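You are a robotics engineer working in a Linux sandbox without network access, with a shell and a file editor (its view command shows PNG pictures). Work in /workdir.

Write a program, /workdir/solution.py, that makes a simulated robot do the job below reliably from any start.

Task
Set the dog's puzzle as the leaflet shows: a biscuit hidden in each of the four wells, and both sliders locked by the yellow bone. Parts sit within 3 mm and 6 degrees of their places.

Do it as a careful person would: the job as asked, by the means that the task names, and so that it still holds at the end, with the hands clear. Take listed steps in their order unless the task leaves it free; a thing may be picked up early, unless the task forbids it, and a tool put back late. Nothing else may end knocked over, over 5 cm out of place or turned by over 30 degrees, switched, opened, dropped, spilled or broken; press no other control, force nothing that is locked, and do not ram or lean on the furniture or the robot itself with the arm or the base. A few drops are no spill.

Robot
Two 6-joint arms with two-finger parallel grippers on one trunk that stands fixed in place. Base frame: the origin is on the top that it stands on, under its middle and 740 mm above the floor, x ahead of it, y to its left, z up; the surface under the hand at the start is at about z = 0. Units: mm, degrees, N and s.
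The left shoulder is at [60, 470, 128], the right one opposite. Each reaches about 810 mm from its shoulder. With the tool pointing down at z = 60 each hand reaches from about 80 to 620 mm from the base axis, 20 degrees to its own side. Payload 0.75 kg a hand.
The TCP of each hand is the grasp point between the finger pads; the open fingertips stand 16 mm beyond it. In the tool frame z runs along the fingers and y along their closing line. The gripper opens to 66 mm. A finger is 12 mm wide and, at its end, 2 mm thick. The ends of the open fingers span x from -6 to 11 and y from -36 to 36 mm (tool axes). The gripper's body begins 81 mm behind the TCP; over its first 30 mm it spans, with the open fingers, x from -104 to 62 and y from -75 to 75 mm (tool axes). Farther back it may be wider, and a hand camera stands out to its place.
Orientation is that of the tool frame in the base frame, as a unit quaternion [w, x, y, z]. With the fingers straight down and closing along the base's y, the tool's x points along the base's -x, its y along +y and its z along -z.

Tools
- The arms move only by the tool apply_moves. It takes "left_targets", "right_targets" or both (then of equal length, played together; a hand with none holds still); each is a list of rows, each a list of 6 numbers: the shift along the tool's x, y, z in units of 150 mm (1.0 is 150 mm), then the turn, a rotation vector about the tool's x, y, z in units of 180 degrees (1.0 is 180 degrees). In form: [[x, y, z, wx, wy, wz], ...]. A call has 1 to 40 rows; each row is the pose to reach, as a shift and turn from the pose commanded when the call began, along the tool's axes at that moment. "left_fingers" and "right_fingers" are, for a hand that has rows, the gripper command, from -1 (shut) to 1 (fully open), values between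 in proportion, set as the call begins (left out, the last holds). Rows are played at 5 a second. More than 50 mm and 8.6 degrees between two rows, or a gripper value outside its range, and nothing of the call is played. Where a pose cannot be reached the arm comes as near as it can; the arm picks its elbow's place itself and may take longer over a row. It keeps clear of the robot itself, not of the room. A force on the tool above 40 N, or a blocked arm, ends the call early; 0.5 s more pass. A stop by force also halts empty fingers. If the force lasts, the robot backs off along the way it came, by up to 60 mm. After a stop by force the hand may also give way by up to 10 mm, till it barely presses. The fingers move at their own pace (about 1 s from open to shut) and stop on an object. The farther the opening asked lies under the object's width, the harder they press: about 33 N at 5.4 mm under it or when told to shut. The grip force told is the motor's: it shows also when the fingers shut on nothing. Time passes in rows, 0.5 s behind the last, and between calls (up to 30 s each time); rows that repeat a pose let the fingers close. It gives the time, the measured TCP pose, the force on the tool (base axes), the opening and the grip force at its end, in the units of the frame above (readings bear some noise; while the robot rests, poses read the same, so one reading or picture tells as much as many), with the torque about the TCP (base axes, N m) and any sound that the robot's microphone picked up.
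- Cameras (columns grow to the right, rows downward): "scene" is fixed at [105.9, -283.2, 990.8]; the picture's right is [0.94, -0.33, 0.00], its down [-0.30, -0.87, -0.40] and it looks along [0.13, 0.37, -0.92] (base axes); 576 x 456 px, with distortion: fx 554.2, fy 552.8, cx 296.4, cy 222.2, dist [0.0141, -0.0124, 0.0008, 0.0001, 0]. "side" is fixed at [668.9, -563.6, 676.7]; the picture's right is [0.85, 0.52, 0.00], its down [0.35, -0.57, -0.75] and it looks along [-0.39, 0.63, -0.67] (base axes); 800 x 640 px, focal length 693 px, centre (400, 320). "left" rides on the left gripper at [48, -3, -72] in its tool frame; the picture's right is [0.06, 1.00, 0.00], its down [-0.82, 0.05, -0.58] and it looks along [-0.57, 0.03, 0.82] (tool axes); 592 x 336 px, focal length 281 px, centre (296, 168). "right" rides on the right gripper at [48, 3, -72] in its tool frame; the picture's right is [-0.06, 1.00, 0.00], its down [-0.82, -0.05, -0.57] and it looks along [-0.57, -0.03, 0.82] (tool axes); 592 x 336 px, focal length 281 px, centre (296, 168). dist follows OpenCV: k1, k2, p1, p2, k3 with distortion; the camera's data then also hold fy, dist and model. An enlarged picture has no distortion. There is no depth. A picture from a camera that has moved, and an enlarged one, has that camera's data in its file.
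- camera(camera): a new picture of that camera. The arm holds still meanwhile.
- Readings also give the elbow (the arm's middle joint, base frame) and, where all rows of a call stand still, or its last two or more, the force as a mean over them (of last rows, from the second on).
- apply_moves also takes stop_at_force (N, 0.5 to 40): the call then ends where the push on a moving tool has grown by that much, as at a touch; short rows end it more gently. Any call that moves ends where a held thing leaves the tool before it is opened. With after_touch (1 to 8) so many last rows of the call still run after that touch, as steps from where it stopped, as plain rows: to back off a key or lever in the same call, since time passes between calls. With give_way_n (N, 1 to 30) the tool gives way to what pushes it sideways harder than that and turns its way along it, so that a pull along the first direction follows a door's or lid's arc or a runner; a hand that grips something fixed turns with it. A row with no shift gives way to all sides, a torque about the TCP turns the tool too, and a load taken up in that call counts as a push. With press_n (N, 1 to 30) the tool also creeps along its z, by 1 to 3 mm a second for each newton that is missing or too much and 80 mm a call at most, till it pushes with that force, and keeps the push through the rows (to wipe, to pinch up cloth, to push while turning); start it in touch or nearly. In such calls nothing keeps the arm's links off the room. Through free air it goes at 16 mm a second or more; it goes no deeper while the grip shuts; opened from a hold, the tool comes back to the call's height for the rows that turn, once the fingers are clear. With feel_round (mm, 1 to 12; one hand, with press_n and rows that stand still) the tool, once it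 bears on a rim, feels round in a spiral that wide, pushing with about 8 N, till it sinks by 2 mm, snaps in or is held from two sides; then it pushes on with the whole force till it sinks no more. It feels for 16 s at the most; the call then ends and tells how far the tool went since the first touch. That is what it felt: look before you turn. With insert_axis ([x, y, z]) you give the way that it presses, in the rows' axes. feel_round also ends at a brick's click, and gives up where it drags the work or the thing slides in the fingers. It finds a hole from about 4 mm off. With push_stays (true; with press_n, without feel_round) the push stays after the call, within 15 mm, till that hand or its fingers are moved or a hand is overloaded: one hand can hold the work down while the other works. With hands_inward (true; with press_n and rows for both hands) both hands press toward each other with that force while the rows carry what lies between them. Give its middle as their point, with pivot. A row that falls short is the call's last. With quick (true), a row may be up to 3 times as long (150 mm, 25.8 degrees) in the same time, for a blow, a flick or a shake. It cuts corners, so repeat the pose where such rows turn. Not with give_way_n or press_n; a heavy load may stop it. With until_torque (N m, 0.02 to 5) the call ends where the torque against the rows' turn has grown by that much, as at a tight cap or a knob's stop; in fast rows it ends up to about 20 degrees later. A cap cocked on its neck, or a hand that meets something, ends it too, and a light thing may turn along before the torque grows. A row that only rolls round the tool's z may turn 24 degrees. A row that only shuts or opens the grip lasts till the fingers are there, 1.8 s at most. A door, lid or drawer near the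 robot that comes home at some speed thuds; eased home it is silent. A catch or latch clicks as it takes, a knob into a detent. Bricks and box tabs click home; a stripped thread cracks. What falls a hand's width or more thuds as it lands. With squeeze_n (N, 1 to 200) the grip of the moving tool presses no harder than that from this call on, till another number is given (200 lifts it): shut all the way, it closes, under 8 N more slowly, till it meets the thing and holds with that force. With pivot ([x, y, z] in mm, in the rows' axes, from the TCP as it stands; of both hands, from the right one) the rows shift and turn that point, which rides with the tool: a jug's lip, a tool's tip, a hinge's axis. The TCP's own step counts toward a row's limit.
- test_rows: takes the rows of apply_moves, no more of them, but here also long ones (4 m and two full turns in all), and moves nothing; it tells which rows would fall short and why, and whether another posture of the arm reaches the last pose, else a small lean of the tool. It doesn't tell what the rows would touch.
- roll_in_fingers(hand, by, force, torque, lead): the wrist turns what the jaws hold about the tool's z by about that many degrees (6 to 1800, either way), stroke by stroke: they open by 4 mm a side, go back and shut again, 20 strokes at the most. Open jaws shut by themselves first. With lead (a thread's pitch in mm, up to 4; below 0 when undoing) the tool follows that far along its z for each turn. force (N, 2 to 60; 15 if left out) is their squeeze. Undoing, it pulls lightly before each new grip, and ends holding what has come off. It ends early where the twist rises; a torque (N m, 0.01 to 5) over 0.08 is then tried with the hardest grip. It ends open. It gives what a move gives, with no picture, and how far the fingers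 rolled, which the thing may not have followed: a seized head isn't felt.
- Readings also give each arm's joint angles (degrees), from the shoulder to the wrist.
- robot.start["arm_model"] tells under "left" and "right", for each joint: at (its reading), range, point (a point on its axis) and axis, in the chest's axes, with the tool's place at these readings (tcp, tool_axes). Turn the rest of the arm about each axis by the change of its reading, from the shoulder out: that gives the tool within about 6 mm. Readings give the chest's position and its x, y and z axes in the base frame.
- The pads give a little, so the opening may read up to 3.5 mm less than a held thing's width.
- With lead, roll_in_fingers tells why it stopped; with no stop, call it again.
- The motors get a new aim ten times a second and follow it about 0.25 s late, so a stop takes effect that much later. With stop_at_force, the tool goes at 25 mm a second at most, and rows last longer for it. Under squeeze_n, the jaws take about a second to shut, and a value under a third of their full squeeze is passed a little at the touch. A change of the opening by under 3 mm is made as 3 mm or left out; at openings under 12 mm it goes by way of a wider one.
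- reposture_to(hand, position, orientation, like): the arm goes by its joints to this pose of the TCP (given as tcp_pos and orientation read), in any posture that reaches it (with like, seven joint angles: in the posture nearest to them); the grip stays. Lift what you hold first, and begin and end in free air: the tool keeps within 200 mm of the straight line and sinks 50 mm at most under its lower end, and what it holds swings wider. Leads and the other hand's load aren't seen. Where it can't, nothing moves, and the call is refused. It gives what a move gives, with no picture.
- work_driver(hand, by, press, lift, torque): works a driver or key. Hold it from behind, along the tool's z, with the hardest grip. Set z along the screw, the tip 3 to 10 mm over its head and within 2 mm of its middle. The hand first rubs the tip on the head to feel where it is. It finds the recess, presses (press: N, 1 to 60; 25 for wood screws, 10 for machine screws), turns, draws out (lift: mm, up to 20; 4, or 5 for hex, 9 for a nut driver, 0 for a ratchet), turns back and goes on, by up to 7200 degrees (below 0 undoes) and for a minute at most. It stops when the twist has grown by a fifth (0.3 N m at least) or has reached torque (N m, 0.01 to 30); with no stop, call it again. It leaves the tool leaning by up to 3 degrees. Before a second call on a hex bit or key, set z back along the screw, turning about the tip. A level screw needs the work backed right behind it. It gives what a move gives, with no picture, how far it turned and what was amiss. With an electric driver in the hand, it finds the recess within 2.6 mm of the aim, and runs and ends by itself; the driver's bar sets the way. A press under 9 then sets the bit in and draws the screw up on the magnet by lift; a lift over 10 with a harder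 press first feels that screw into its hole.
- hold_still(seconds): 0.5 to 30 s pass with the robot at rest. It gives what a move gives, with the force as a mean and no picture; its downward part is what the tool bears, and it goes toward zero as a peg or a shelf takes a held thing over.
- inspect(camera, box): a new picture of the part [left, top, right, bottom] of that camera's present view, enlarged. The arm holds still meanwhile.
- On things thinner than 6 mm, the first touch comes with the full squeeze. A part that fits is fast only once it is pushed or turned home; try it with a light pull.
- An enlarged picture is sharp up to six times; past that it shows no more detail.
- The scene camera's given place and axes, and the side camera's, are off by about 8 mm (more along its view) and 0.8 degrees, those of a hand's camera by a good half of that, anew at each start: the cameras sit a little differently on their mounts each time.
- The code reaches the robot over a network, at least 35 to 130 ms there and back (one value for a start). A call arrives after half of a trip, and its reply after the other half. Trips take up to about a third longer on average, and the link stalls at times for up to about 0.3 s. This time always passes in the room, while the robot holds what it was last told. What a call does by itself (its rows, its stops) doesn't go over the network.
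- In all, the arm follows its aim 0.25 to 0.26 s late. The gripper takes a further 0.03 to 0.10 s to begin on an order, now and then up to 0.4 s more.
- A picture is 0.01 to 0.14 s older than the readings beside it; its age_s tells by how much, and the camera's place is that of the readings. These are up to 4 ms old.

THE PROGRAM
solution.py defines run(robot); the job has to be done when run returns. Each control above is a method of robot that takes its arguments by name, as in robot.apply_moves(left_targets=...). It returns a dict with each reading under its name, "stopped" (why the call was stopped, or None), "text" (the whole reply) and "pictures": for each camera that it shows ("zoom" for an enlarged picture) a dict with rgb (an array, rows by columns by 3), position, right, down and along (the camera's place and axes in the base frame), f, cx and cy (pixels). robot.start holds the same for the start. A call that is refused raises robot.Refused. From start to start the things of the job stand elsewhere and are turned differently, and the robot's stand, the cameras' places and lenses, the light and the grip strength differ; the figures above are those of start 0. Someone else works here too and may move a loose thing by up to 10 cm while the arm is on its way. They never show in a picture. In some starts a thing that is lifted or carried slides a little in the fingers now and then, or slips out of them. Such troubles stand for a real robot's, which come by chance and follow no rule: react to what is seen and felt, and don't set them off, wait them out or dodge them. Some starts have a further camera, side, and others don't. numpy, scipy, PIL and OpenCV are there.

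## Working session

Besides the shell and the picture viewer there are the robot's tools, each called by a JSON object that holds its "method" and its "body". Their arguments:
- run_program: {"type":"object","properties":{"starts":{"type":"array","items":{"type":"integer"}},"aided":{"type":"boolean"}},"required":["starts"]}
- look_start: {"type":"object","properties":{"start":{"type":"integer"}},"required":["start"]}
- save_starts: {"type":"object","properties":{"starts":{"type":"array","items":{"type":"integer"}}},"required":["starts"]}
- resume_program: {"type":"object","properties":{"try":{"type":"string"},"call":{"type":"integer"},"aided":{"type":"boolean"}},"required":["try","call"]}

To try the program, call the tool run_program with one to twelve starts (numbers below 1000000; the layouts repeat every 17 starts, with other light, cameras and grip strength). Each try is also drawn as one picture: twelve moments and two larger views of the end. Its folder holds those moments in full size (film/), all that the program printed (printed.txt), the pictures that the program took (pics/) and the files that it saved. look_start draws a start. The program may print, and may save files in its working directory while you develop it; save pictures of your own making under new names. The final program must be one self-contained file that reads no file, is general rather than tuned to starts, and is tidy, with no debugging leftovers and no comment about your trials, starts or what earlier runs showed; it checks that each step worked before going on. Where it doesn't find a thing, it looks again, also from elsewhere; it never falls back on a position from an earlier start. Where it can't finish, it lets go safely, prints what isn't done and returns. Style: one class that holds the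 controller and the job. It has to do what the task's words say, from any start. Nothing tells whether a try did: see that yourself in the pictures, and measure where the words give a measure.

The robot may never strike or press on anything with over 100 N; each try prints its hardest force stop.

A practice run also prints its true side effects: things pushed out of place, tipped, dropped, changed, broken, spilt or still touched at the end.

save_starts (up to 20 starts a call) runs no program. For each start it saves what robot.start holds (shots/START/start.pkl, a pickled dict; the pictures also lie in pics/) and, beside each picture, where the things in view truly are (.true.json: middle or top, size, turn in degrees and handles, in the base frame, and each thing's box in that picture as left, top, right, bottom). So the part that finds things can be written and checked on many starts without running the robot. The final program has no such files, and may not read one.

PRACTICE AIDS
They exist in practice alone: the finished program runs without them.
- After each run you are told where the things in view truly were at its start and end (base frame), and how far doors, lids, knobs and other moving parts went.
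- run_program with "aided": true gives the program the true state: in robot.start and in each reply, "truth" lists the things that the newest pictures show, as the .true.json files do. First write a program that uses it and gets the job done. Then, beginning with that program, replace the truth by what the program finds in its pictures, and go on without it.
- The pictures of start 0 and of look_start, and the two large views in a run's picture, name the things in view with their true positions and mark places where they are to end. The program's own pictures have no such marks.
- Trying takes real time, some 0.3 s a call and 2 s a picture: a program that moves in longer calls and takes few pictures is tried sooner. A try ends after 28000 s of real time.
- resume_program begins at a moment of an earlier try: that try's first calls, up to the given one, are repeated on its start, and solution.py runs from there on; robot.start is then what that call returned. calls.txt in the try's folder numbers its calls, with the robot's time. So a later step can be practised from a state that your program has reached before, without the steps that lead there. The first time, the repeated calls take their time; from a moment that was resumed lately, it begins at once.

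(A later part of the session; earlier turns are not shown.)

```bash
cd /workdir && cat src/c_vision.py
```

```text
# ---------------------------------------------------------------- pictures

def table_colour(picture):
    rgb = picture['rgb'].astype(np.float32)
    _, saturation, value = cv2.split(cv2.cvtColor(rgb / 255, cv2.COLOR_RGB2HSV))
    grey = (saturation < 0.3) & (value > 0.3) & (value < 0.75)
    return np.median(rgb[grey], 0) if grey.sum() > 500 else np.full(3, 135.0, np.float32)


def camera_pose(picture):
    return pose_of_axes(picture['position'], [picture['right'], picture['down'], picture['along']])


def view_of(picture, table, frame):
    """A picture with the table's colour scaled to (1, 1, 1), taken by a camera at frame."""
    rgb = cv2.GaussianBlur(picture['rgb'].astype(np.float32), (0, 0), 0.7) / table
    hue, saturation, value = cv2.split(cv2.cvtColor(rgb, cv2.COLOR_RGB2HSV))
    return Record(rgb=rgb, hue=np.where(hue > 300, hue - 360, hue), saturation=saturation, value=value, frame=frame,
                  f=picture['f'], centre=np.array([picture['cx'], picture['cy']]) - 0.5,
                  hidden=np.zeros(value.shape, np.uint8))


def project(view, frame, points):
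    local = transform(inverse(view.frame) @ frame, points)
    return view.centre + view.f * local[..., :2] / np.maximum(local[..., 2:], 1.0)


def on_plane(view, pixel, height):
    ray = view.frame[:3, :3] @ np.r_[(pixel - view.centre) / view.f, 1]
    return view.frame[:3, 3] + ray * (height - view.frame[2, 3]) / min(ray[2], -0.05)


def sample(image, pixels, outside=0):
    pixels = np.clip(pixels, -100, 5000).astype(np.float32)
    flat = pixels if pixels.ndim == 3 else pixels[None]
    values = cv2.remap(image, flat, None, cv2.INTER_LINEAR, borderMode=cv2.BORDER_CONSTANT, borderValue=(outside,) * 3)
    return values if pixels.ndim == 3 else values[0]


def silhouette(view, frame, solids, corner=(0, 0), shape=None):
    mask = np.zeros(shape or view.value.shape, np.uint8)
    for solid in solids:
        pixels = np.clip(project(view, frame, solid) - corner, -5000, 5000)
        cv2.fillConvexPoly(mask, cv2.convexHull((pixels * 8).astype(np.int32)), 1, cv2.LINE_8, 3)
    return mask


def grown(mask, pixels):
    return cv2.dilate(mask.astype(np.uint8), cv2.getStructuringElement(cv2.MORPH_ELLIPSE, (2 * pixels + 1,) * 2))


def robot_pixels(view):
    """Broad dark and grey patches, and what is known to be hidden."""
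    dark = ((view.value < 0.5) & (view.saturation < 0.35)).astype(np.uint8)
    return view.hidden | cv2.morphologyEx(dark, cv2.MORPH_OPEN, np.ones((5, 5), np.uint8))


def colour_mask(view, kind):
    return (view.hue > kind.hue[0]) & (view.hue < kind.hue[1]) & (view.saturation > kind.palest) & (view.value > 0.2)


# ---------------------------------------------------------------- fitting shapes to edges

def edge_offsets(image, pixels, normals, reach, polar, least):
    """How far along each normal the nearest strong edge lies, and whether there is one."""
    steps = np.arange(-reach - 1, reach + 1.01, 0.5)
    line = pixels[:, None] + normals[:, None] * steps[:, None]
    aside = (normals[:, ::-1] * (1.2, -1.2))[:, None]
    profile = sum(sample(image, line + side * aside, np.nan) for side in (-1, 0, 1)) / 3
    slope = np.nan_to_num(profile[:, 2:] - profile[:, :-2]).reshape(len(pixels), len(steps) - 2, -1)
    strength = np.linalg.norm(slope, axis=2) * (slope.sum(2) * np.reshape(polar, (-1, 1)) >= 0)
    before, middle, after = strength[:, :-2], strength[:, 1:-1], strength[:, 2:]
    score = middle * (middle >= before) * (middle >= after) * np.exp(-0.8 * (steps[2:-2] / reach) ** 2)
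    rows, best = np.arange(len(pixels)), score.argmax(1)
    a, b, c = before[rows, best], middle[rows, best], after[rows, best]
    fine = np.clip(0.5 * (a - c) / np.minimum(a - 2 * b + c, -1e-6), -1, 1)
    return steps[2:-2][best] + 0.5 * fine, (score.max(1) > 0) & (b > least)


def edge_outline(view, frame, edges):
    points = edges[:, :3]
    pixels = project(view, frame, points)
    normals = unit(project(view, frame, points + 0.1 * edges[:, 3:6]) - pixels)[:, ::-1] * (1, -1)
    side = ((project(view, frame, points + 0.1 * edges[:, 6:9]) - pixels) * normals).sum(1)
    return points, pixels, normals * np.sign(side)[:, None], edges[:, 9]


def solid_outline(view, frame, solids):
    """Points on the outline of a union of convex solids, with normals that point into it."""
    hulls = []
    for solid in solids:
        pixels = project(view, frame, solid)
        ring = cv2.convexHull(pixels.astype(np.float32), returnPoints=False)[:, 0]
        sides = np.roll(pixels[ring], -1, 0) - pixels[ring]
        hulls.append((solid[ring], pixels[ring], np.linalg.norm(sides, axis=1), unit(sides)[:, ::-1] * (-1, 1)))
    spacing = max(2.0, max(hull[2].sum() for hull in hulls) / 160)
    points, normals = [], []
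    for corners, _, lengths, inward in hulls:
        run = np.r_[0, np.cumsum(lengths)]
        at = np.arange(spacing / 2, run[-1], spacing)
        side = np.searchsorted(run, at, 'right') - 1
        share = ((at - run[side]) / lengths[side])[:, None]
        ring = corners[side] * (1 - share) + np.roll(corners, -1, 0)[side] * share
        pixels, free = project(view, frame, ring), np.ones(len(ring), bool)
        for other, outline, _, other_inward in hulls:
            if other is not corners:
                free &= ((pixels[:, None] - outline) * other_inward).sum(2).min(1) < -0.3
        points.append(ring[free])
        normals.append(inward[side][free])
    points = np.vstack(points)
    return points, project(view, frame, points), np.vstack(normals), np.ones(len(points))


def fit_edges(view, image, outline, start, spread, reaches, least, hidden, prior=None):
    """The pose near start whose outline lies on the image's edges; spread is how far it may stray from the prior."""
    frame, prior, firmness = start, start if prior is None else prior, np.diag(1 / np.square(spread))
    fit = Record(pose=start, share=0.0, count=0, doubt=np.diag(np.square(spread)))
    for reach in reaches:
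        points, pixels, normals, polar = outline(frame)
        seen = sample(hidden, pixels, 1) == 0 if len(points) else np.zeros(0, bool)
        if seen.sum() < 8:
            return fit
        points, pixels, normals, polar = points[seen], pixels[seen], normals[seen], polar[seen]
        offsets, found = edge_offsets(image, pixels, normals, reach, polar, least)
        goals = pixels + normals * offsets[:, None]
        for _ in range(3):
            relative = inverse(view.frame) @ frame
            local = transform(relative, points)
            flat = local[:, :2] / local[:, 2:]
            misses = ((goals - view.centre - view.f * flat) * normals).sum(1)
            pull = (np.c_[normals, -(normals * flat).sum(1)] * view.f / local[:, 2:]) @ relative[:3, :3]
            jacobian = np.c_[pull, np.cross(points, pull)]
            weighted = jacobian.T * found / (1 + (misses / max(0.6, reach / 4)) ** 2)
            doubt = np.linalg.inv(weighted @ jacobian + firmness)
            step = doubt @ (weighted @ misses + firmness @ difference(frame, prior))
            frame = frame @ pose(step[:3], step[3:])
        agree = found & (abs(misses) < 1.2)
        fit = Record(pose=frame, share=agree.mean(), count=agree.sum(), doubt=doubt)
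    return fit


def spread_of(flat, height, lean, turn):
    return np.array([flat, flat, height, lean * DEG, lean * DEG, turn * DEG])


def fit_mount(view, opening):
    """The camera's true pose in the tool frame, from the outline of the fingers; view.frame is the given one."""
    edges = finger_edges(opening)
    fits = [fit_edges(view, view.rgb, lambda frame: edge_outline(view, frame, edges), pose(view.frame[:3, :3] @ shift),
                      spread_of(8, 8, 0.6, 0.6), (24, 16, 12, 9, 7, 5, 3, 2, 2), 0.06, view.hidden, pose())
            for shift in grid((0,), (-6, 0, 6), (-8, 0, 8))]
    return max(fits, key=lambda fit: fit.count)


# ---------------------------------------------------------------- the board

def in_sight(view, board, points):
    """Which points of the board's frame the board itself doesn't hide."""
    ways = unit(transform(inverse(board), view.frame[:3, 3]) - points)
    rays = points[:, None] + ways[:, None] * np.arange(1.5, 45, 1.5)[:, None]
    return (board_height(rays[..., 0], rays[..., 1]) < rays[..., 2]).all(1)


def fit_board(view, start, spread, reaches):
    edges = BOARD_EDGES[in_sight(view, start, BOARD_EDGES[:, :3])]
    coloured = (view.saturation > 0.35) & ((view.hue < 14) | (view.hue > 60))
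    return fit_edges(view, view.rgb, lambda frame: edge_outline(view, frame, edges), start, spread, reaches, 0.03,
                     grown(robot_pixels(view) | coloured, 2))


def board_guesses(view, middle, span, count=3):
    """The likeliest poses of the board within span of middle, from its pattern of cream and wood seen from above."""
    cell, half = 3.0, 50
    steps = np.arange(-half - int(span / cell), half + int(span / cell) + 1) * cell
    ground = np.c_[grid(steps, steps) + middle[:2], np.full(len(steps) ** 2, BOARD_TOP)]
    pixels = project(view, pose(), ground).reshape(len(steps), len(steps), 2)
    warmth = 1 - view.rgb[..., 2] / np.maximum(view.rgb[..., 0], 0.05)
    wood = (view.saturation > 0.3) & (view.hue > 18) & (view.hue < 42) & (view.value > 0.2)
    plain = (view.saturation < 0.3) & (view.value > 0.6)
    cream = plain * np.clip((warmth - 0.04) / 0.06, 0, 1) * np.clip((view.value - 0.85) / 0.3, 0, 1)
    layers = np.dstack([cream, wood, plain - cream]) * (robot_pixels(view) == 0)[..., None]
    plan = sample(layers.astype(np.float32), pixels)
    local = np.c_[grid(*[np.arange(-half, half + 1) * cell] * 2), np.zeros((2 * half + 1) ** 2)]
    found = []
    for yaw in np.arange(0, 360, 6) * DEG:
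        x, y, _ = (local @ rotation(Z * yaw)).T
        height, rim = board_height(x, y), (abs(x) < 123) & (abs(y) < 110)
        pattern = np.select([height[:, None] == BOARD_TOP, height[:, None] > 0, rim[:, None]],
                            [(1, -1.5, -1), (-1.5, 2, -1.5), (-2, -0.2, 0.3)], 0.0)
        score = cv2.matchTemplate(plan, pattern.reshape(2 * half + 1, -1, 3).astype(np.float32), cv2.TM_CCORR)
        i, j = np.unravel_index(score.argmax(), score.shape)
        found.append((score[i, j], pose((middle[0] + steps[i + half], middle[1] + steps[j + half], 0), Z * yaw)))
    guesses = []
    for score, frame in sorted(found, key=lambda item: -item[0]):
        gaps = [difference(frame, other) for other in guesses]
        if score > 0 and all(np.hypot(gap[0], gap[1]) > 25 or abs(gap[5]) > 20 * DEG for gap in gaps):
            guesses.append(frame)
    return guesses[:count]


def find_board(view, middle, span, spread):
    scale = view.f / np.linalg.norm(view.frame[:3, 3] - np.r_[middle[:2], BOARD_TOP])
    reaches = [max(2.0, min(reach * scale, 22)) for reach in (12, 9, 7, 5, 3.5, 2.5, 1.5, 1)]
    fits = [fit_board(view, guess, spread, reaches) for guess in board_guesses(view, middle, span)]
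    fits = [fit for fit in fits if fit.share > 0.5 and fit.count > 80]
    return max(fits, key=lambda fit: fit.count * fit.share, default=None)


# ---------------------------------------------------------------- the leaflet

def find_leaflet(view):
    """The leaflet's pose and how well it shows: print on its face, paper against the table along its lower edges."""
    free = grown(robot_pixels(view), 3) == 0
    paper = np.minimum(view.value, 1.5) + 2.5 * (1 - view.rgb[..., 2] / np.maximum(view.rgb[..., 0], 0.05))
    paper = cv2.blur(np.where(free & (view.saturation < 0.25), paper, -100).astype(np.float32), (3, 3))
    paper[paper < 0] = np.nan
    ink = (abs(view.value - cv2.GaussianBlur(view.value, (0, 0), 2)) > 0.05) & free
    ink = np.where(free, np.clip(cv2.blur(ink.astype(np.float32), (21, 21)) * 25 - 1, -1, 1), 0).astype(np.float32)
    foot = X * np.linspace(-0.95, 0.95, 14)[:, None] * LEAFLET_HALF
    flank = LEAFLET_TOP * np.linspace(0.05, 0.7, 6)[:, None]
    rim = np.vstack([foot, flank + X * LEAFLET_HALF, flank - X * LEAFLET_HALF])
    inward = np.vstack([np.tile(unit(LEAFLET_TOP), (14, 1)), np.tile(-X, (6, 1)), np.tile(X, (6, 1))])
    face = grid((-0.75, -0.25, 0.25, 0.75), (0.15, 0.45, 0.75)) @ np.array([X * LEAFLET_HALF, LEAFLET_TOP])

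    def best_of(places, yaws, gap):
        best = (-np.inf, 0.0, places[0])
        for yaw in yaws:
            facing = places[places @ rotation(Z * yaw)[:2, 1] > 0.5 * np.linalg.norm(places, axis=1)]
            if len(facing):
                spots, turn = np.c_[facing, np.zeros(len(facing))][:, None], rotation(-Z * yaw)
                inner, outer = (sample(paper, project(view, pose(), spots + (rim + s * gap * inward) @ turn), np.nan)
                                for s in (1, -1))
                scores = np.nansum(np.clip((inner - outer) / 0.2, -1, 1), axis=1) / len(rim)
                scores += 0.4 * sample(ink, project(view, pose(), spots + face @ turn)).mean(1)
                best = max(best, (scores.max(), yaw, facing[scores.argmax()]), key=lambda item: item[0])
        return best

    _, yaw, place = best_of(grid(np.arange(-400, 750, 12), np.arange(-450, 450, 12)), np.arange(0, 360, 5) * DEG, 14)
    score, yaw, place = best_of(place + grid(*[np.arange(-24, 25, 3)] * 2), yaw + np.arange(-5, 6) * DEG, 7)
    return Record(pose=pose((*place, 0), Z * yaw), score=score)


# ---------------------------------------------------------------- the loose parts

def colour_contrast(view, kind):
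    return np.maximum(view.rgb @ np.array(kind.tint, np.float32), 0) / (0.35 + 0.65 * view.rgb.mean(2))


def overlap(view, frame, kind, mask, hidden):
    """How well a part at frame accounts for the pixels of its colour, and what share of it is in sight."""
    pixels = project(view, frame, np.vstack(kind.solids))
    low, high = np.floor(pixels.min(0)).astype(int) - 4, np.ceil(pixels.max(0)).astype(int) + 5
    if (high - low).max() > 1500:
        return 0.0, 0.0
    window = np.dstack(np.meshgrid(np.arange(low[0], high[0]), np.arange(low[1], high[1])))
    shape = silhouette(view, frame, kind.solids, low, window.shape[:2]) > 0
    free, coloured = sample(hidden, window, 1) == 0, sample(mask, window) > 0
    either = ((shape | coloured) & free).sum()
    return (shape & coloured & free).sum() / max(either, 1), (shape & free).sum() / max(shape.sum(), 1)


def fit_part(view, kind, start, spread, reach, board=None):
    """Fits a part within about reach of start; with the board's pose, by what stands out of the board.

    hug is the share of its outline with its colour inside and none outside; afloat counts the points of the outline
    that show although the board should hide them.
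    """
    def outline(frame):
        rows = points, pixels, normals, _ = solid_outline(view, frame, kind.solids)
        if board is None:
            return rows
        seen = in_sight(view, board, transform(inverse(board) @ frame, points)) | (sample(mask, pixels + normals) > 0)
        return [row[seen] for row in rows]

    hidden, mask = robot_pixels(view), colour_mask(view, kind).astype(np.uint8)
    scale = view.f / np.linalg.norm(view.frame[:3, 3] - start[:3, 3])
    reaches = [max(2.0, min(reach * scale * share, 20)) for share in (1, 0.7, 0.5, 0.3)]
    contrast, near_hidden = colour_contrast(view, kind), grown(hidden, 3)
    flat = np.minimum(contrast, 0.3) + 0.3 * cv2.GaussianBlur(mask.astype(np.float32), (0, 0), 1)
    fit = fit_edges(view, flat, outline, start, spread, reaches, 0.03, near_hidden)
    fit = fit_edges(view, contrast, outline, fit.pose, spread, (2.5, 2), 0.03, near_hidden, start)
    fit.match, fit.seen = overlap(view, fit.pose, kind, mask, grown(hidden, 2))
    points, pixels, normals, _ = outline(fit.pose)
    fit.hug = fit.afloat = 0
    if fit.count:
        inside, brink, outside = (sample(mask, pixels + depth * normals) > 0 for depth in (3.5, 0.5, -3.5))
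        free = sample(near_hidden, pixels, 1) == 0
        fit.hug = (inside & ~outside & free).sum() / max(free.sum(), 1)
        if board is not None:
            fit.afloat = (brink & free & ~in_sight(view, board, transform(raised(inverse(board) @ fit.pose, 3), points))).sum()
    return fit


def fit_biscuit(view, board, starts, spread, reaches):
    """The best fit of a biscuit's outline by any change of colour, as it is much like the board's wood."""
    def outline(frame):
        points, pixels, normals, polar = solid_outline(view, frame, BISCUIT.solids)
        seen = in_sight(view, board, transform(raised(inverse(board) @ frame, -1), points))
        return points[seen], pixels[seen], normals[seen], 0 * polar[seen]

    hidden = grown(view.hidden, 3)
    return max((fit_edges(view, view.rgb, outline, start, spread, reaches, 0.04, hidden) for start in starts),
               key=lambda fit: fit.share * fit.count)


def fit_biscuit_in_well(view, board, well):
    """The best fit of the rim of a biscuit's top, for one that lies flat in a well."""
    rim = oval_edge((0, 0, 15), 12.2, 12.2, 40, -1)

    def outline(frame):
        return edge_outline(view, frame, rim[in_sight(view, board, transform(inverse(board) @ frame, rim[:, :3]))])

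    hidden = grown(view.hidden, 3)
    fits = [fit_edges(view, view.rgb, outline, board @ well @ pose(shift), spread_of(2.5, 0.2, 0.2, 0.1), (3, 2, 2),
                      0.05, hidden) for shift in (0 * X, *turned(((2.2, 0),), count=6))]
    return max(fits, key=lambda fit: fit.count)


def blobs(view, kind, floor):
    """The patches of a kind's colour that are about as large as such a part, each with the place that it shows."""
    mask = (colour_mask(view, kind) & (robot_pixels(view) == 0)).astype(np.uint8)
    count, labels, stats, centres = cv2.connectedComponentsWithStats(cv2.morphologyEx(mask, cv2.MORPH_OPEN, np.ones((3, 3))))
    found = []
    for label in range(1, count):
        place, area = on_plane(view, centres[label], floor + 0.4 * kind.height), stats[label, cv2.CC_STAT_AREA]
        distance = np.linalg.norm(view.frame[:3, 3] - place)
        if 0.2 < area / (np.pi * (kind.radius * view.f / distance) ** 2) < 4 and area >= 25 and \
                distance < 0.22 * view.f * kind.radius and -150 < place[0] < 800 and abs(place[1]) < 650:
            found.append(((labels == label).astype(np.uint8), place))
    return found


def find_parts(view, kind, sureness):
    """Fits of all parts of one kind that stand upright on the table; sureness is the spread of the table's height."""
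    hidden, fits = robot_pixels(view), []
    for blob, place in blobs(view, kind, 0):
        starts = [pose((*place[:2], 0), Z * yaw) for yaw in np.arange(0, kind.period or 0.1, 15 * DEG)]
        for step in (8, 4):
            starts = sorted(starts, key=lambda frame: -overlap(view, frame, kind, blob, hidden)[0])[:4]
            starts = [pose((*shift, 0)) @ frame for frame in starts for shift in grid(*[(-step, 0, step)] * 2)]
        starts = sorted(starts, key=lambda frame: -overlap(view, frame, kind, blob, hidden)[0])
        other = next((frame for frame in starts if abs(wrapped(heading(frame) - heading(starts[0]), np.pi)) > 0.6), None)
        spread = spread_of(30, sureness, 0.3, 30 if kind.period else 0.1)
        fit = max((fit_part(view, kind, frame, spread, 6) for frame in (starts[0], other) if frame is not None),
                  key=lambda fit: fit.match + fit.share)
        if min(fit.match, fit.share) > 0.6 and fit.match + fit.share > 1.45 and fit.seen > 0.35:
            fits.append(fit)
    return fits


def clearance(kind, frame, board):
    """How high a part at frame is over the table or the board."""
    skin = np.vstack([np.vstack([solid, (solid + solid[::-1] * (1, 1, 0) + solid * Z) / 2]) for solid in kind.solids])
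    x, y, z = transform(inverse(board) @ frame, skin * (0.92, 0.92, 1)).T
    return (z - board_height(x, y)).min()


def find_stray(view, kind, board):
    """The best fit of a part that lies in any way on the table or the board, or None."""
    hidden, eye, fits = robot_pixels(view), view.frame[:3, 3], []
    spins = [pose(turn=Z * spin) @ pose(-0.35 * kind.height * Z) for spin in np.arange(0, kind.period or 0.1, np.pi / 2)]

    def dropped(turn, ray):
        frame = pose(eye + ray * (eye[2] - 85)) @ turn
        for _ in range(5):
            frame = pose(ray * max(0.8 * clearance(kind, frame, board), -3)) @ frame
        return frame

    for blob, place in blobs(view, kind, FLOOR / 2):
        for tip in (0, 15, 35, 60, 90) + (120, 150, 180) * (kind is not BISCUIT):
            starts = [dropped(pose(turn=Z * yaw) @ pose(turn=X * tip * DEG) @ spin, (place - eye) / (eye[2] - place[2]))
                      for yaw in np.arange(0, 360, 20) * DEG for spin in spins]
            starts.sort(key=lambda frame: -overlap(view, frame, kind, blob, hidden)[0])
            fits += [fit_part(view, kind, frame, spread_of(8, 8, 15, 15), 7, board) for frame in starts[:4]]
    fits = [fit for fit in fits if fit.match > 0.7 and fit.share > 0.6 and fit.seen > 0.5
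            and abs(clearance(kind, fit.pose, board)) < 9]
    return max(fits, key=lambda fit: 2 * fit.match + fit.share - 0.06 * tilt(fit.pose), default=None)
```

```bash
cd /workdir && cat src/d_arm.py && cat dev/debug.py dev/exp_drop.py
```

```text
# ---------------------------------------------------------------- the arms

JOINTS = [0, 1, 3, 4, 5, 6]
AXES = np.array([-Z, Y, Y, -X, Y, -X])
FLANGE = pose(turn=Y * np.pi / 2)
FULL_OPENING = 66.0
STIFFNESS = np.array([43, 265, 227, 10.4, 37, 10.4]) * 1000
# How far a joint's aim leads the joint while it turns backward and forward, and the least turn worth asking for.
USUAL_LEAD = np.array([[-0.12, -2.1, -0.45, -0.15, -1.15, -0.2], [0.12, 0.4, 0.9, 0.15, -0.55, 0.2]]) * DEG
LEAST_TURN = np.array([0.05, 0.25, 0.12, 0.15, 0.12, 0.3]) * DEG
# Spread of the errors in an arm's readings: one offset for each joint, then a shift and a turn of the tool.
ERROR_SPREAD = np.r_[np.array([1.5, 0.35, 0.4, 3, 1.5, 2.5]) * DEG, 1.2, 0.3, 0.5, np.full(3, 0.25 * DEG)]


def arm_of(start, side):
    model = start['arm_model'][side]
    points = np.array(model['point'])[JOINTS] + start['chest position']
    at, shoulder = np.array(model['at'])[JOINTS] * DEG, points[1]
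    upper, fore, outward = points[2] - shoulder, points[4] - points[2], np.cross(model['axis'][1], Z)
    rise, slope = np.arctan2(upper[2], upper @ outward), np.arctan2(fore[2], fore @ outward)
    return Record(side=side, shoulder=shoulder, upper=np.linalg.norm(upper), fore=np.linalg.norm(fore),
                  hand=np.linalg.norm(np.array(model['tcp']) + start['chest position'] - points[4]),
                  zero=np.array([0, -rise - at[1], rise - slope - at[2], 0, 0, 0]),
                  limits=np.array([model['range'][i] for i in JOINTS]).T * DEG, errors=np.zeros(12),
                  lead=USUAL_LEAD.copy(), held=None, parked=False, halted=False)


def links(arm, joints):
    frames = [pose(arm.shoulder)]
    for length, axis, angle in zip((0, 0, arm.upper, arm.fore, 0, 0), AXES, joints + arm.zero):
        frames.append(frames[-1] @ pose(X * length, axis * angle))
    return frames[1:] + [frames[-1] @ pose(X * arm.hand) @ FLANGE]


def tool_of(arm, joints):
    return links(arm, joints)[-1]


def stretch(arm, tool):
    return np.linalg.norm(tool[:3, 3] - arm.hand * tool[:3, 2] - arm.shoulder) / (arm.upper + arm.fore)


def joints_of(arm, tool):
    """Joint angles for a tool pose, elbow up; the arm comes out straight where the pose is too far."""
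    x, y, z = tool[:3, 3] - arm.hand * tool[:3, 2] - arm.shoulder
    span, bearing, pitch = np.sqrt(x * x + y * y + z * z), np.arctan2(y, x), np.arctan2(z, np.hypot(x, y))
    rise, slope = (pitch + s * np.arccos(np.clip((a * a + span * span - b * b) / (2 * a * span), -1, 1))
                   for s, a, b in ((1, arm.upper, arm.fore), (-1, arm.fore, arm.upper)))
    wrist = rotation(Y * slope) @ rotation(-Z * bearing) @ tool[:3, :3] @ FLANGE[:3, :3].T
    return np.array([-bearing, -rise, rise - slope, -np.arctan2(wrist[1, 0], -wrist[2, 0]),
                     np.arccos(np.clip(wrist[0, 0], -1, 1)), -np.arctan2(wrist[0, 1], wrist[0, 2])]) - arm.zero


def true_tool(arm, read_joints, errors):
    return tool_of(arm, read_joints + errors[:6]) @ pose(errors[6:9], errors[9:])


def joints_for(arm, tool):
    """What the joints must read for the tool truly to be there."""
    return joints_of(arm, tool @ inverse(pose(arm.errors[6:9], arm.errors[9:]))) - arm.errors[:6]


def jacobian_of(arm, joints, point):
    frames = np.array(links(arm, joints + arm.errors[:6])[:6])
    axes = np.einsum('nij,nj->ni', frames[:, :3, :3], AXES)
    return np.vstack([np.cross(axes, point - frames[:, :3, 3]).T, axes.T])


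def within_reach(arm, tool, joints):
    room = np.minimum(joints - arm.limits[0], arm.limits[1] - joints).min()
    return stretch(arm, tool) < 0.975 and room > 7 * DEG and joints[4] > 15 * DEG


def drawn_in(arm, tool):
    """The pose itself, or the nearest one toward the shoulder that the arm reaches."""
    while stretch(arm, tool) > 0.975:
        tool = pose(3 * unit(arm.shoulder + arm.hand * tool[:3, 2] - tool[:3, 3])) @ tool
    return tool


def pointing_down(point, yaw, lean=0.0):
    """A tool pose whose fingers lean toward yaw, with the camera on the other side."""
    return pose(point, Z * yaw) @ pose(turn=Y * (np.pi - lean))


def course(arm, start, end, pace):
    """Joint angles along a straight line of the tool, pace mm a row at most, easing in and out."""
    first, last = tool_of(arm, start)[:3, 3], tool_of(arm, end)[:3, 3]
    length = max(np.linalg.norm(last - first), 260 * abs(end - start).max())
    count = max(2, int(np.ceil(1.3 * length / pace)))
    path = []
    for share in np.arange(1, count) / count:
        share -= 0.3 * np.sin(2 * np.pi * share) / (2 * np.pi)
        joints = start + (end - start) * share
        tool, point = tool_of(arm, joints), first + (last - first) * share
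        swing = wrapped(np.angle(complex(*(point - arm.shoulder)[:2]) / complex(*(tool[:3, 3] - arm.shoulder)[:2])))
        tool = pose(turn=Z * swing) @ tool
        tool[:3, 3] = point
        path.append(joints + wrapped(joints_of(arm, tool) - joints))
    return path + [end]


def calibrated(arms, sightings, board):
    """Both arms' reading errors and the board's pose that best explain the sightings (arm, joints, fit in the tool)."""
    def solve(moved_at):
        spread = np.r_[ERROR_SPREAD, ERROR_SPREAD, 40, 40, 5 * DEG, 60, 60, 20 * DEG]

        def board_of(values, index):
            x, y, yaw = values[24:27] + values[27:] * (index >= moved_at)
            return board @ pose((x, y, 0), Z * yaw)

        def misses(values):
            rows = [values / spread]
            for index, (arm, joints, fit) in enumerate(sightings):
                errors = values[:12] if arm is arms[0] else values[12:24]
                miss = difference(true_tool(arm, joints, errors) @ fit.pose, board_of(values, index))
                noise = 2 * fit.doubt + np.diag(np.square(spread_of(0.4, 0.4, 0.1, 0.12)))
                rows.append(np.linalg.solve(np.linalg.cholesky(noise), miss))
            return np.concatenate(rows)

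        values = np.zeros(len(spread))
        for _ in range(4):
            now = misses(values)
            slopes = np.array([(misses(values + step) - now) * 1000 for step in np.diag(spread) / 1000]).T
            values -= spread * np.linalg.lstsq(slopes, now, rcond=None)[0]
        return np.square(misses(values)).sum(), values, board_of(values, len(sightings) - 1)

    best = solve(len(sightings))
    if best[0] > 15 * len(sightings):
        best = min([best] + [solve(index) for index in range(1, len(sightings))], key=lambda result: result[0])
    return best[1][:24].reshape(2, 12), best[2]


# ---------------------------------------------------------------- room to move

NEARBY = np.vstack([0 * Z, turned(((1.5, 0), (3, 0), (4.5, 0)), count=8)])


def hand_points(opening):
    """Points on the gripper in the tool frame, each with the room that it needs."""
    fingers = [(x, s * (opening / 2 + y), FINGERTIP - h, 2 + 0.08 * h) for s in (1, -1) for h in (0, 6, 12, 25, 45, 66)
               for x in (7.7 + 0.192 * h, -2.3 - 0.36 * h) for y in (0.1 * h, 1.6 + 0.463 * h)]
    body = np.vstack([grid((-35, 15, 62), (-75, -38, 0, 38, 75), (-81, -140), (10,)),
                      grid((-112, -72), (-24, 0, 24), (-84, -135), (10,)), [(0, 0, -200, 55)]])
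    return np.vstack([fingers, body])


def post_distance(points, posts):
    """Distance of each point from the nearest of some upright cylinders (x, y, radius, height)."""
    beside = np.linalg.norm(points[:, None, :2] - posts[:, :2], axis=2) - posts[:, 2]
    return np.maximum(beside, points[:, None, 2] - posts[:, 3]).min(1)


def board_distance(points, board):
    x, y, z = transform(inverse(board), points).T
    distance = np.maximum(np.maximum(abs(x) - 105, abs(y) - 92), z - RAIL_TOP)
    near = distance < 6
    if near.any():
        dx, dy, _ = NEARBY.T
        over = z[near, None] - board_height(x[near, None] + dx, y[near, None] + dy)
        distance[near] = np.minimum(np.maximum(np.hypot(dx, dy), over).min(1), 6)
    return distance


def leaflet_distance(points, leaflet):
    x, y, z = transform(inverse(leaflet), points).T
    before_face = (z * LEAFLET_TOP[1] - y * LEAFLET_TOP[2]) / np.linalg.norm(LEAFLET_TOP)
    return np.max([abs(x) - LEAFLET_HALF, before_face, y - LEAFLET_DEPTH, z - LEAFLET_TOP[2]], axis=0) - 8
import pickle, traceback, time, functools
_LOG=[]; _CALLS=[0]; _T=[0]; _TRUTH=[None]
def _f(v,n=1): return '['+' '.join(f'{x:.{n}f}' for x in np.ravel(v))+']'
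def _show(d): return _f(np.r_[d[:3],d[3:]/DEG])
def _say(*a):
    _TXT.append(f'{_CALLS[0]:4d} {_T[0]:6.1f} '+' '.join(str(x) for x in a))
_TXT=[]
class _Proxy:
    def __init__(s,r): s._r=r; s.start=r.start; s.Refused=r.Refused; _TRUTH[0]=r.start.get('truth')
    def __getattr__(s,n):
        def call(**k):
            _CALLS[0]+=1; r=getattr(s._r,n)(**k); _T[0]=r.get('t',_T[0])
            if r.get('pictures') and r.get('truth'): _TRUTH[0]=r['truth']
            if r.get('stopped'): _say('STOPPED',r['stopped'],'|',r['text'][:600].replace('\n',' / '))
            return r
        return call
def _wrap(name,after=None,before=None):
    old=getattr(PuzzleSetter,name)
    def new(s,*a,**k):
        if before: before(s,*a,**k)
        try: r=old(s,*a,**k)
        except Exception as e:
            if not hasattr(e,'said'): e.said=1; _say('SETBACK in',name,':',e,'' if type(e) in (RuntimeError,LookupError) else traceback.format_exc()[-700:].replace('\n','/'))
            raise
        if after: after(s,r,*a,**k)
        return r
    setattr(PuzzleSetter,name,new)
def _trace(s,arm,goal,tag,way=None):
    at=s.load_on_board(arm); _say('   ',tag,'at',_f(at[:3,3]-goal[:3,3]),'rot',_f(rotation_vector(at[:3,:3]@goal[:3,:3].T)/DEG),'way',None if way is None else _f(way),'lead',_f((arm.aim-arm.joints)/DEG))
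PuzzleSetter.trace=_trace
def _keep(s,view,arm):
    _LOG.append(dict(call=_CALLS[0],side=arm.side,frame=view.frame,tool=arm.tool,opening=arm.opening,table=arm.table,board=s.board,held=arm.held and (arm.held.kind.name,arm.held.grip),placed=[(p.kind.name,p.pose) for p in s.placed],loose=[(p.kind.name,p.pose) for p in s.loose]))
_wrap('look',_keep)
_wrap('plan',lambda s,p,*a:_say('PLAN',p.part.kind.name,p.arm.side,_f(p.part.pose[:2,3],0),'->',_f((p.place.rest if p.place else p.spot)[:2,3],0),'RELAY'*(p.place is None),'yaw %.0f lean %.0f cost %.1f'%(p.yaw/DEG,p.lean/DEG,p.cost)))
_wrap('pick',lambda s,r,p:_say('  picked span',p.arm.opening,'grip err',_show(difference(inverse(grip_pose(p.part.kind,p.yaw,p.lean)),p.arm.held.grip))))
_S=[0]
_wrap('settle',lambda s,r,arm,tool,flat,h,point=FINGERTIP*Z:_say('    settle',r,_CALLS[0]-_S[0],'calls miss',_f(transform(arm.tool,point)-transform(tool,point)),_f(rotation_vector(arm.tool[:3,:3]@tool[:3,:3].T)/DEG)),lambda *a,**k:_S.__setitem__(0,_CALLS[0]))
_wrap('glide',lambda s,r,arm,tool,pace=25,force=None:force is None and _say('      glide',pace,'miss',_f(transform(arm.tool,FINGERTIP*Z)-transform(tool,FINGERTIP*Z)),'stretch %.2f'%stretch(arm,tool)))
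_G=[0]
_wrap('check_grip',lambda s,r,arm,view:arm.held and _say('    grip change',_show(difference(_G[0],arm.held.grip)),arm.opening),lambda s,arm,view:_G.__setitem__(0,arm.held.grip))
_B=[0]
_wrap('track_board',lambda s,r,*a,**k:_say('    board',r,_show(difference(_B[0],s.board))),lambda s,*a,**k:_B.__setitem__(0,levelled(s.board)))
_wrap('calibrate',lambda s,r:[_say('CAL',a.side,_f(a.errors[:6]/DEG),_show(a.errors[6:])) for a in s.arms])
_wrap('survey',lambda s,r,**k:_say('SURVEY board',s.board is not None and _f([*s.board[:2,3],heading(s.board)/DEG]),'leaflet',s.leaflet and _f([*s.leaflet.pose[:2,3],heading(s.leaflet.pose)/DEG,s.leaflet.score]),[p.kind.name[:2]+_f(p.pose[:2,3],0) for p in s.loose]))
_wrap('travel',lambda s,r,arm,tool,pace=36:_say('      travel',pace,'miss',_f(transform(arm.tool,FINGERTIP*Z)-transform(tool,FINGERTIP*Z)),'low %.0f stretch %.2f'%(s.lowest(arm,arm.tool),stretch(arm,tool))))
def _true_on_board(kind,frame):
    T=_TRUTH[0] or []
    T=T['things'] if isinstance(T,dict) else T
    b=[t for t in T if 'board' in t['name']]
    if not b: return None
    B=pose((*b[0]['centre'][:2],0),Z*b[0]['yaw']*DEG)
    c=[(transform(inverse(B),t['centre'])-frame[:3,3]-Z*t['size'][2]/2,t) for t in T if kind.name.split()[0] in t['name']]
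    if not c: return None
    d,t=min(c,key=lambda e:np.linalg.norm(e[0])); return _f(d)+' tilt %s yaw %.0f'%(t['tilt'],wrapped((t['yaw']-b[0]['yaw'])*DEG,kind.period or 0.01)/DEG)
PuzzleSetter.trace2=lambda s,kind,frame,fit,at:_say('  INSPECT',kind.name,'share %.2f n %d hug %.2f afloat %d'%(fit.share,fit.count,getattr(fit,'hug',0),getattr(fit,'afloat',0)),_show(difference(frame,at)),'true',_true_on_board(kind,frame))
for _n in ('take_step','free_hands','align','insert','bring','carry','push','inspect','set_down','lower_biscuit','centre','review','search','prepare'):
    if hasattr(PuzzleSetter,_n): _wrap(_n)
_wrap('centre',lambda s,r,place:_say('NOTE centred to',_f((place.part.pose-place.rest)[:2,3])),lambda s,place:_say('NOTE centre from',_f((place.part.pose-place.rest)[:2,3])))
_wrap('search',None,lambda s,kind:_say('NOTE search',kind.name))
_wrap('review',None,lambda s:_say('REVIEW'))
_fm=fit_mount
def fit_mount(view,opening):
    f=_fm(view,opening); _say('NOTE'*int(f.share<.85),'mount share %.2f'%f.share); return f
_cal=calibrated
def calibrated(arms,sightings,board):
    _say('  sighting',sightings[-1][0].side,'share %.2f n %d'%(sightings[-1][2].share,sightings[-1][2].count)); return _cal(arms,sightings,board)
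_fp=fit_part
def fit_part(view,kind,start,spread,reach,board=None):
    f=_fp(view,kind,start,spread,reach,board)
    if spread[0]<30 and spread[0]!=8 and spread[2]!=0.3: _say('      fit',kind.name,'share %.2f n %d match %.2f seen %.2f'%(f.share,f.count,f.match,f.seen),_show(difference(start,f.pose)))
    return f
_fbi=fit_biscuit
def fit_biscuit(view,board,starts,spread,reaches):
    f=_fbi(view,board,starts,spread,reaches); _say('      fitbis',len(starts),'share %.2f n %d'%(f.share,f.count)); return f
_fs=find_stray
def find_stray(view,kind,board):
    f=_fs(view,kind,board); _say('NOTE stray',kind.name,f and (_f(f.pose[:3,3]),'tilt %.0f share %.2f match %.2f hug %.2f'%(tilt(f.pose)/DEG,f.share,f.match,f.hug)),'true',_true_on_board(kind,inverse(board)@f.pose) if f else ''); return f
_fb=fit_board
def fit_board(view,start,spread,reaches):
    f=_fb(view,start,spread,reaches)
    if spread[0]<30: _say('      boardfit share %.2f n %d'%(f.share,f.count),_show(np.sqrt(np.diag(f.doubt))))
    return f
_run=run
def run(robot):
    t=time.process_time()
    proxy=_Proxy(robot)
    try: _run(proxy)
    except Exception: print(traceback.format_exc()[-1500:])
    if _TRUTH[0]:
        proxy.camera(camera='scene')
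        want=[(SLIDER,(-SLIDER_X,CHANNEL_Y)),(SLIDER,(SLIDER_X,CHANNEL_Y)),(BONE,(0,CHANNEL_Y)),(ROUND_COVER,ROUND_AT),(SQUARE_COVER,SQUARE_AT)]
        _say('BISC',' | '.join(str(_true_on_board(BISCUIT,pose((*a,9)))) for a in WELLS))
        _say('FINAL',' | '.join(k.name[:2]+str(_true_on_board(k,pose((*a,FLOOR)))) for k,a in want))
    _say('END cpu %.0f'%(time.process_time()-t)); print(_TXT[-1])
    open('trace.txt','w').write('\n'.join(_TXT)+'\n'); pickle.dump(_LOG,open('looks.pkl','wb'))
_rng=np.random.default_rng(int(time.time()*1000)%100000)
_dropped=set()
_carry=PuzzleSetter.carry
def _carry2(self,arm,entry):
    goal=_carry(self,arm,entry); kind=arm.held.kind
    if kind.name not in _dropped and kind.name in DROP:
        _dropped.add(kind.name)
        share=_rng.uniform(0,1)
        over=raised(goal,_rng.uniform(25,70)); over[:2,3]+=_rng.normal(0,1,2)*(12 if share<.5 else 45)
        tool=drawn_in(arm,self.holding(arm,over)); self.travel(arm,tool)
        _say('NOTE DROP',kind.name,_f(over[:3,3]))
        self.set_fingers(arm,arm.held.span+14); self.set_fingers(arm,0)
        self.check_grip(arm,self.look(arm))
    return goal
PuzzleSetter.carry=_carry2
DROP=('biscuit','slider','bone','round cover','square cover')
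```

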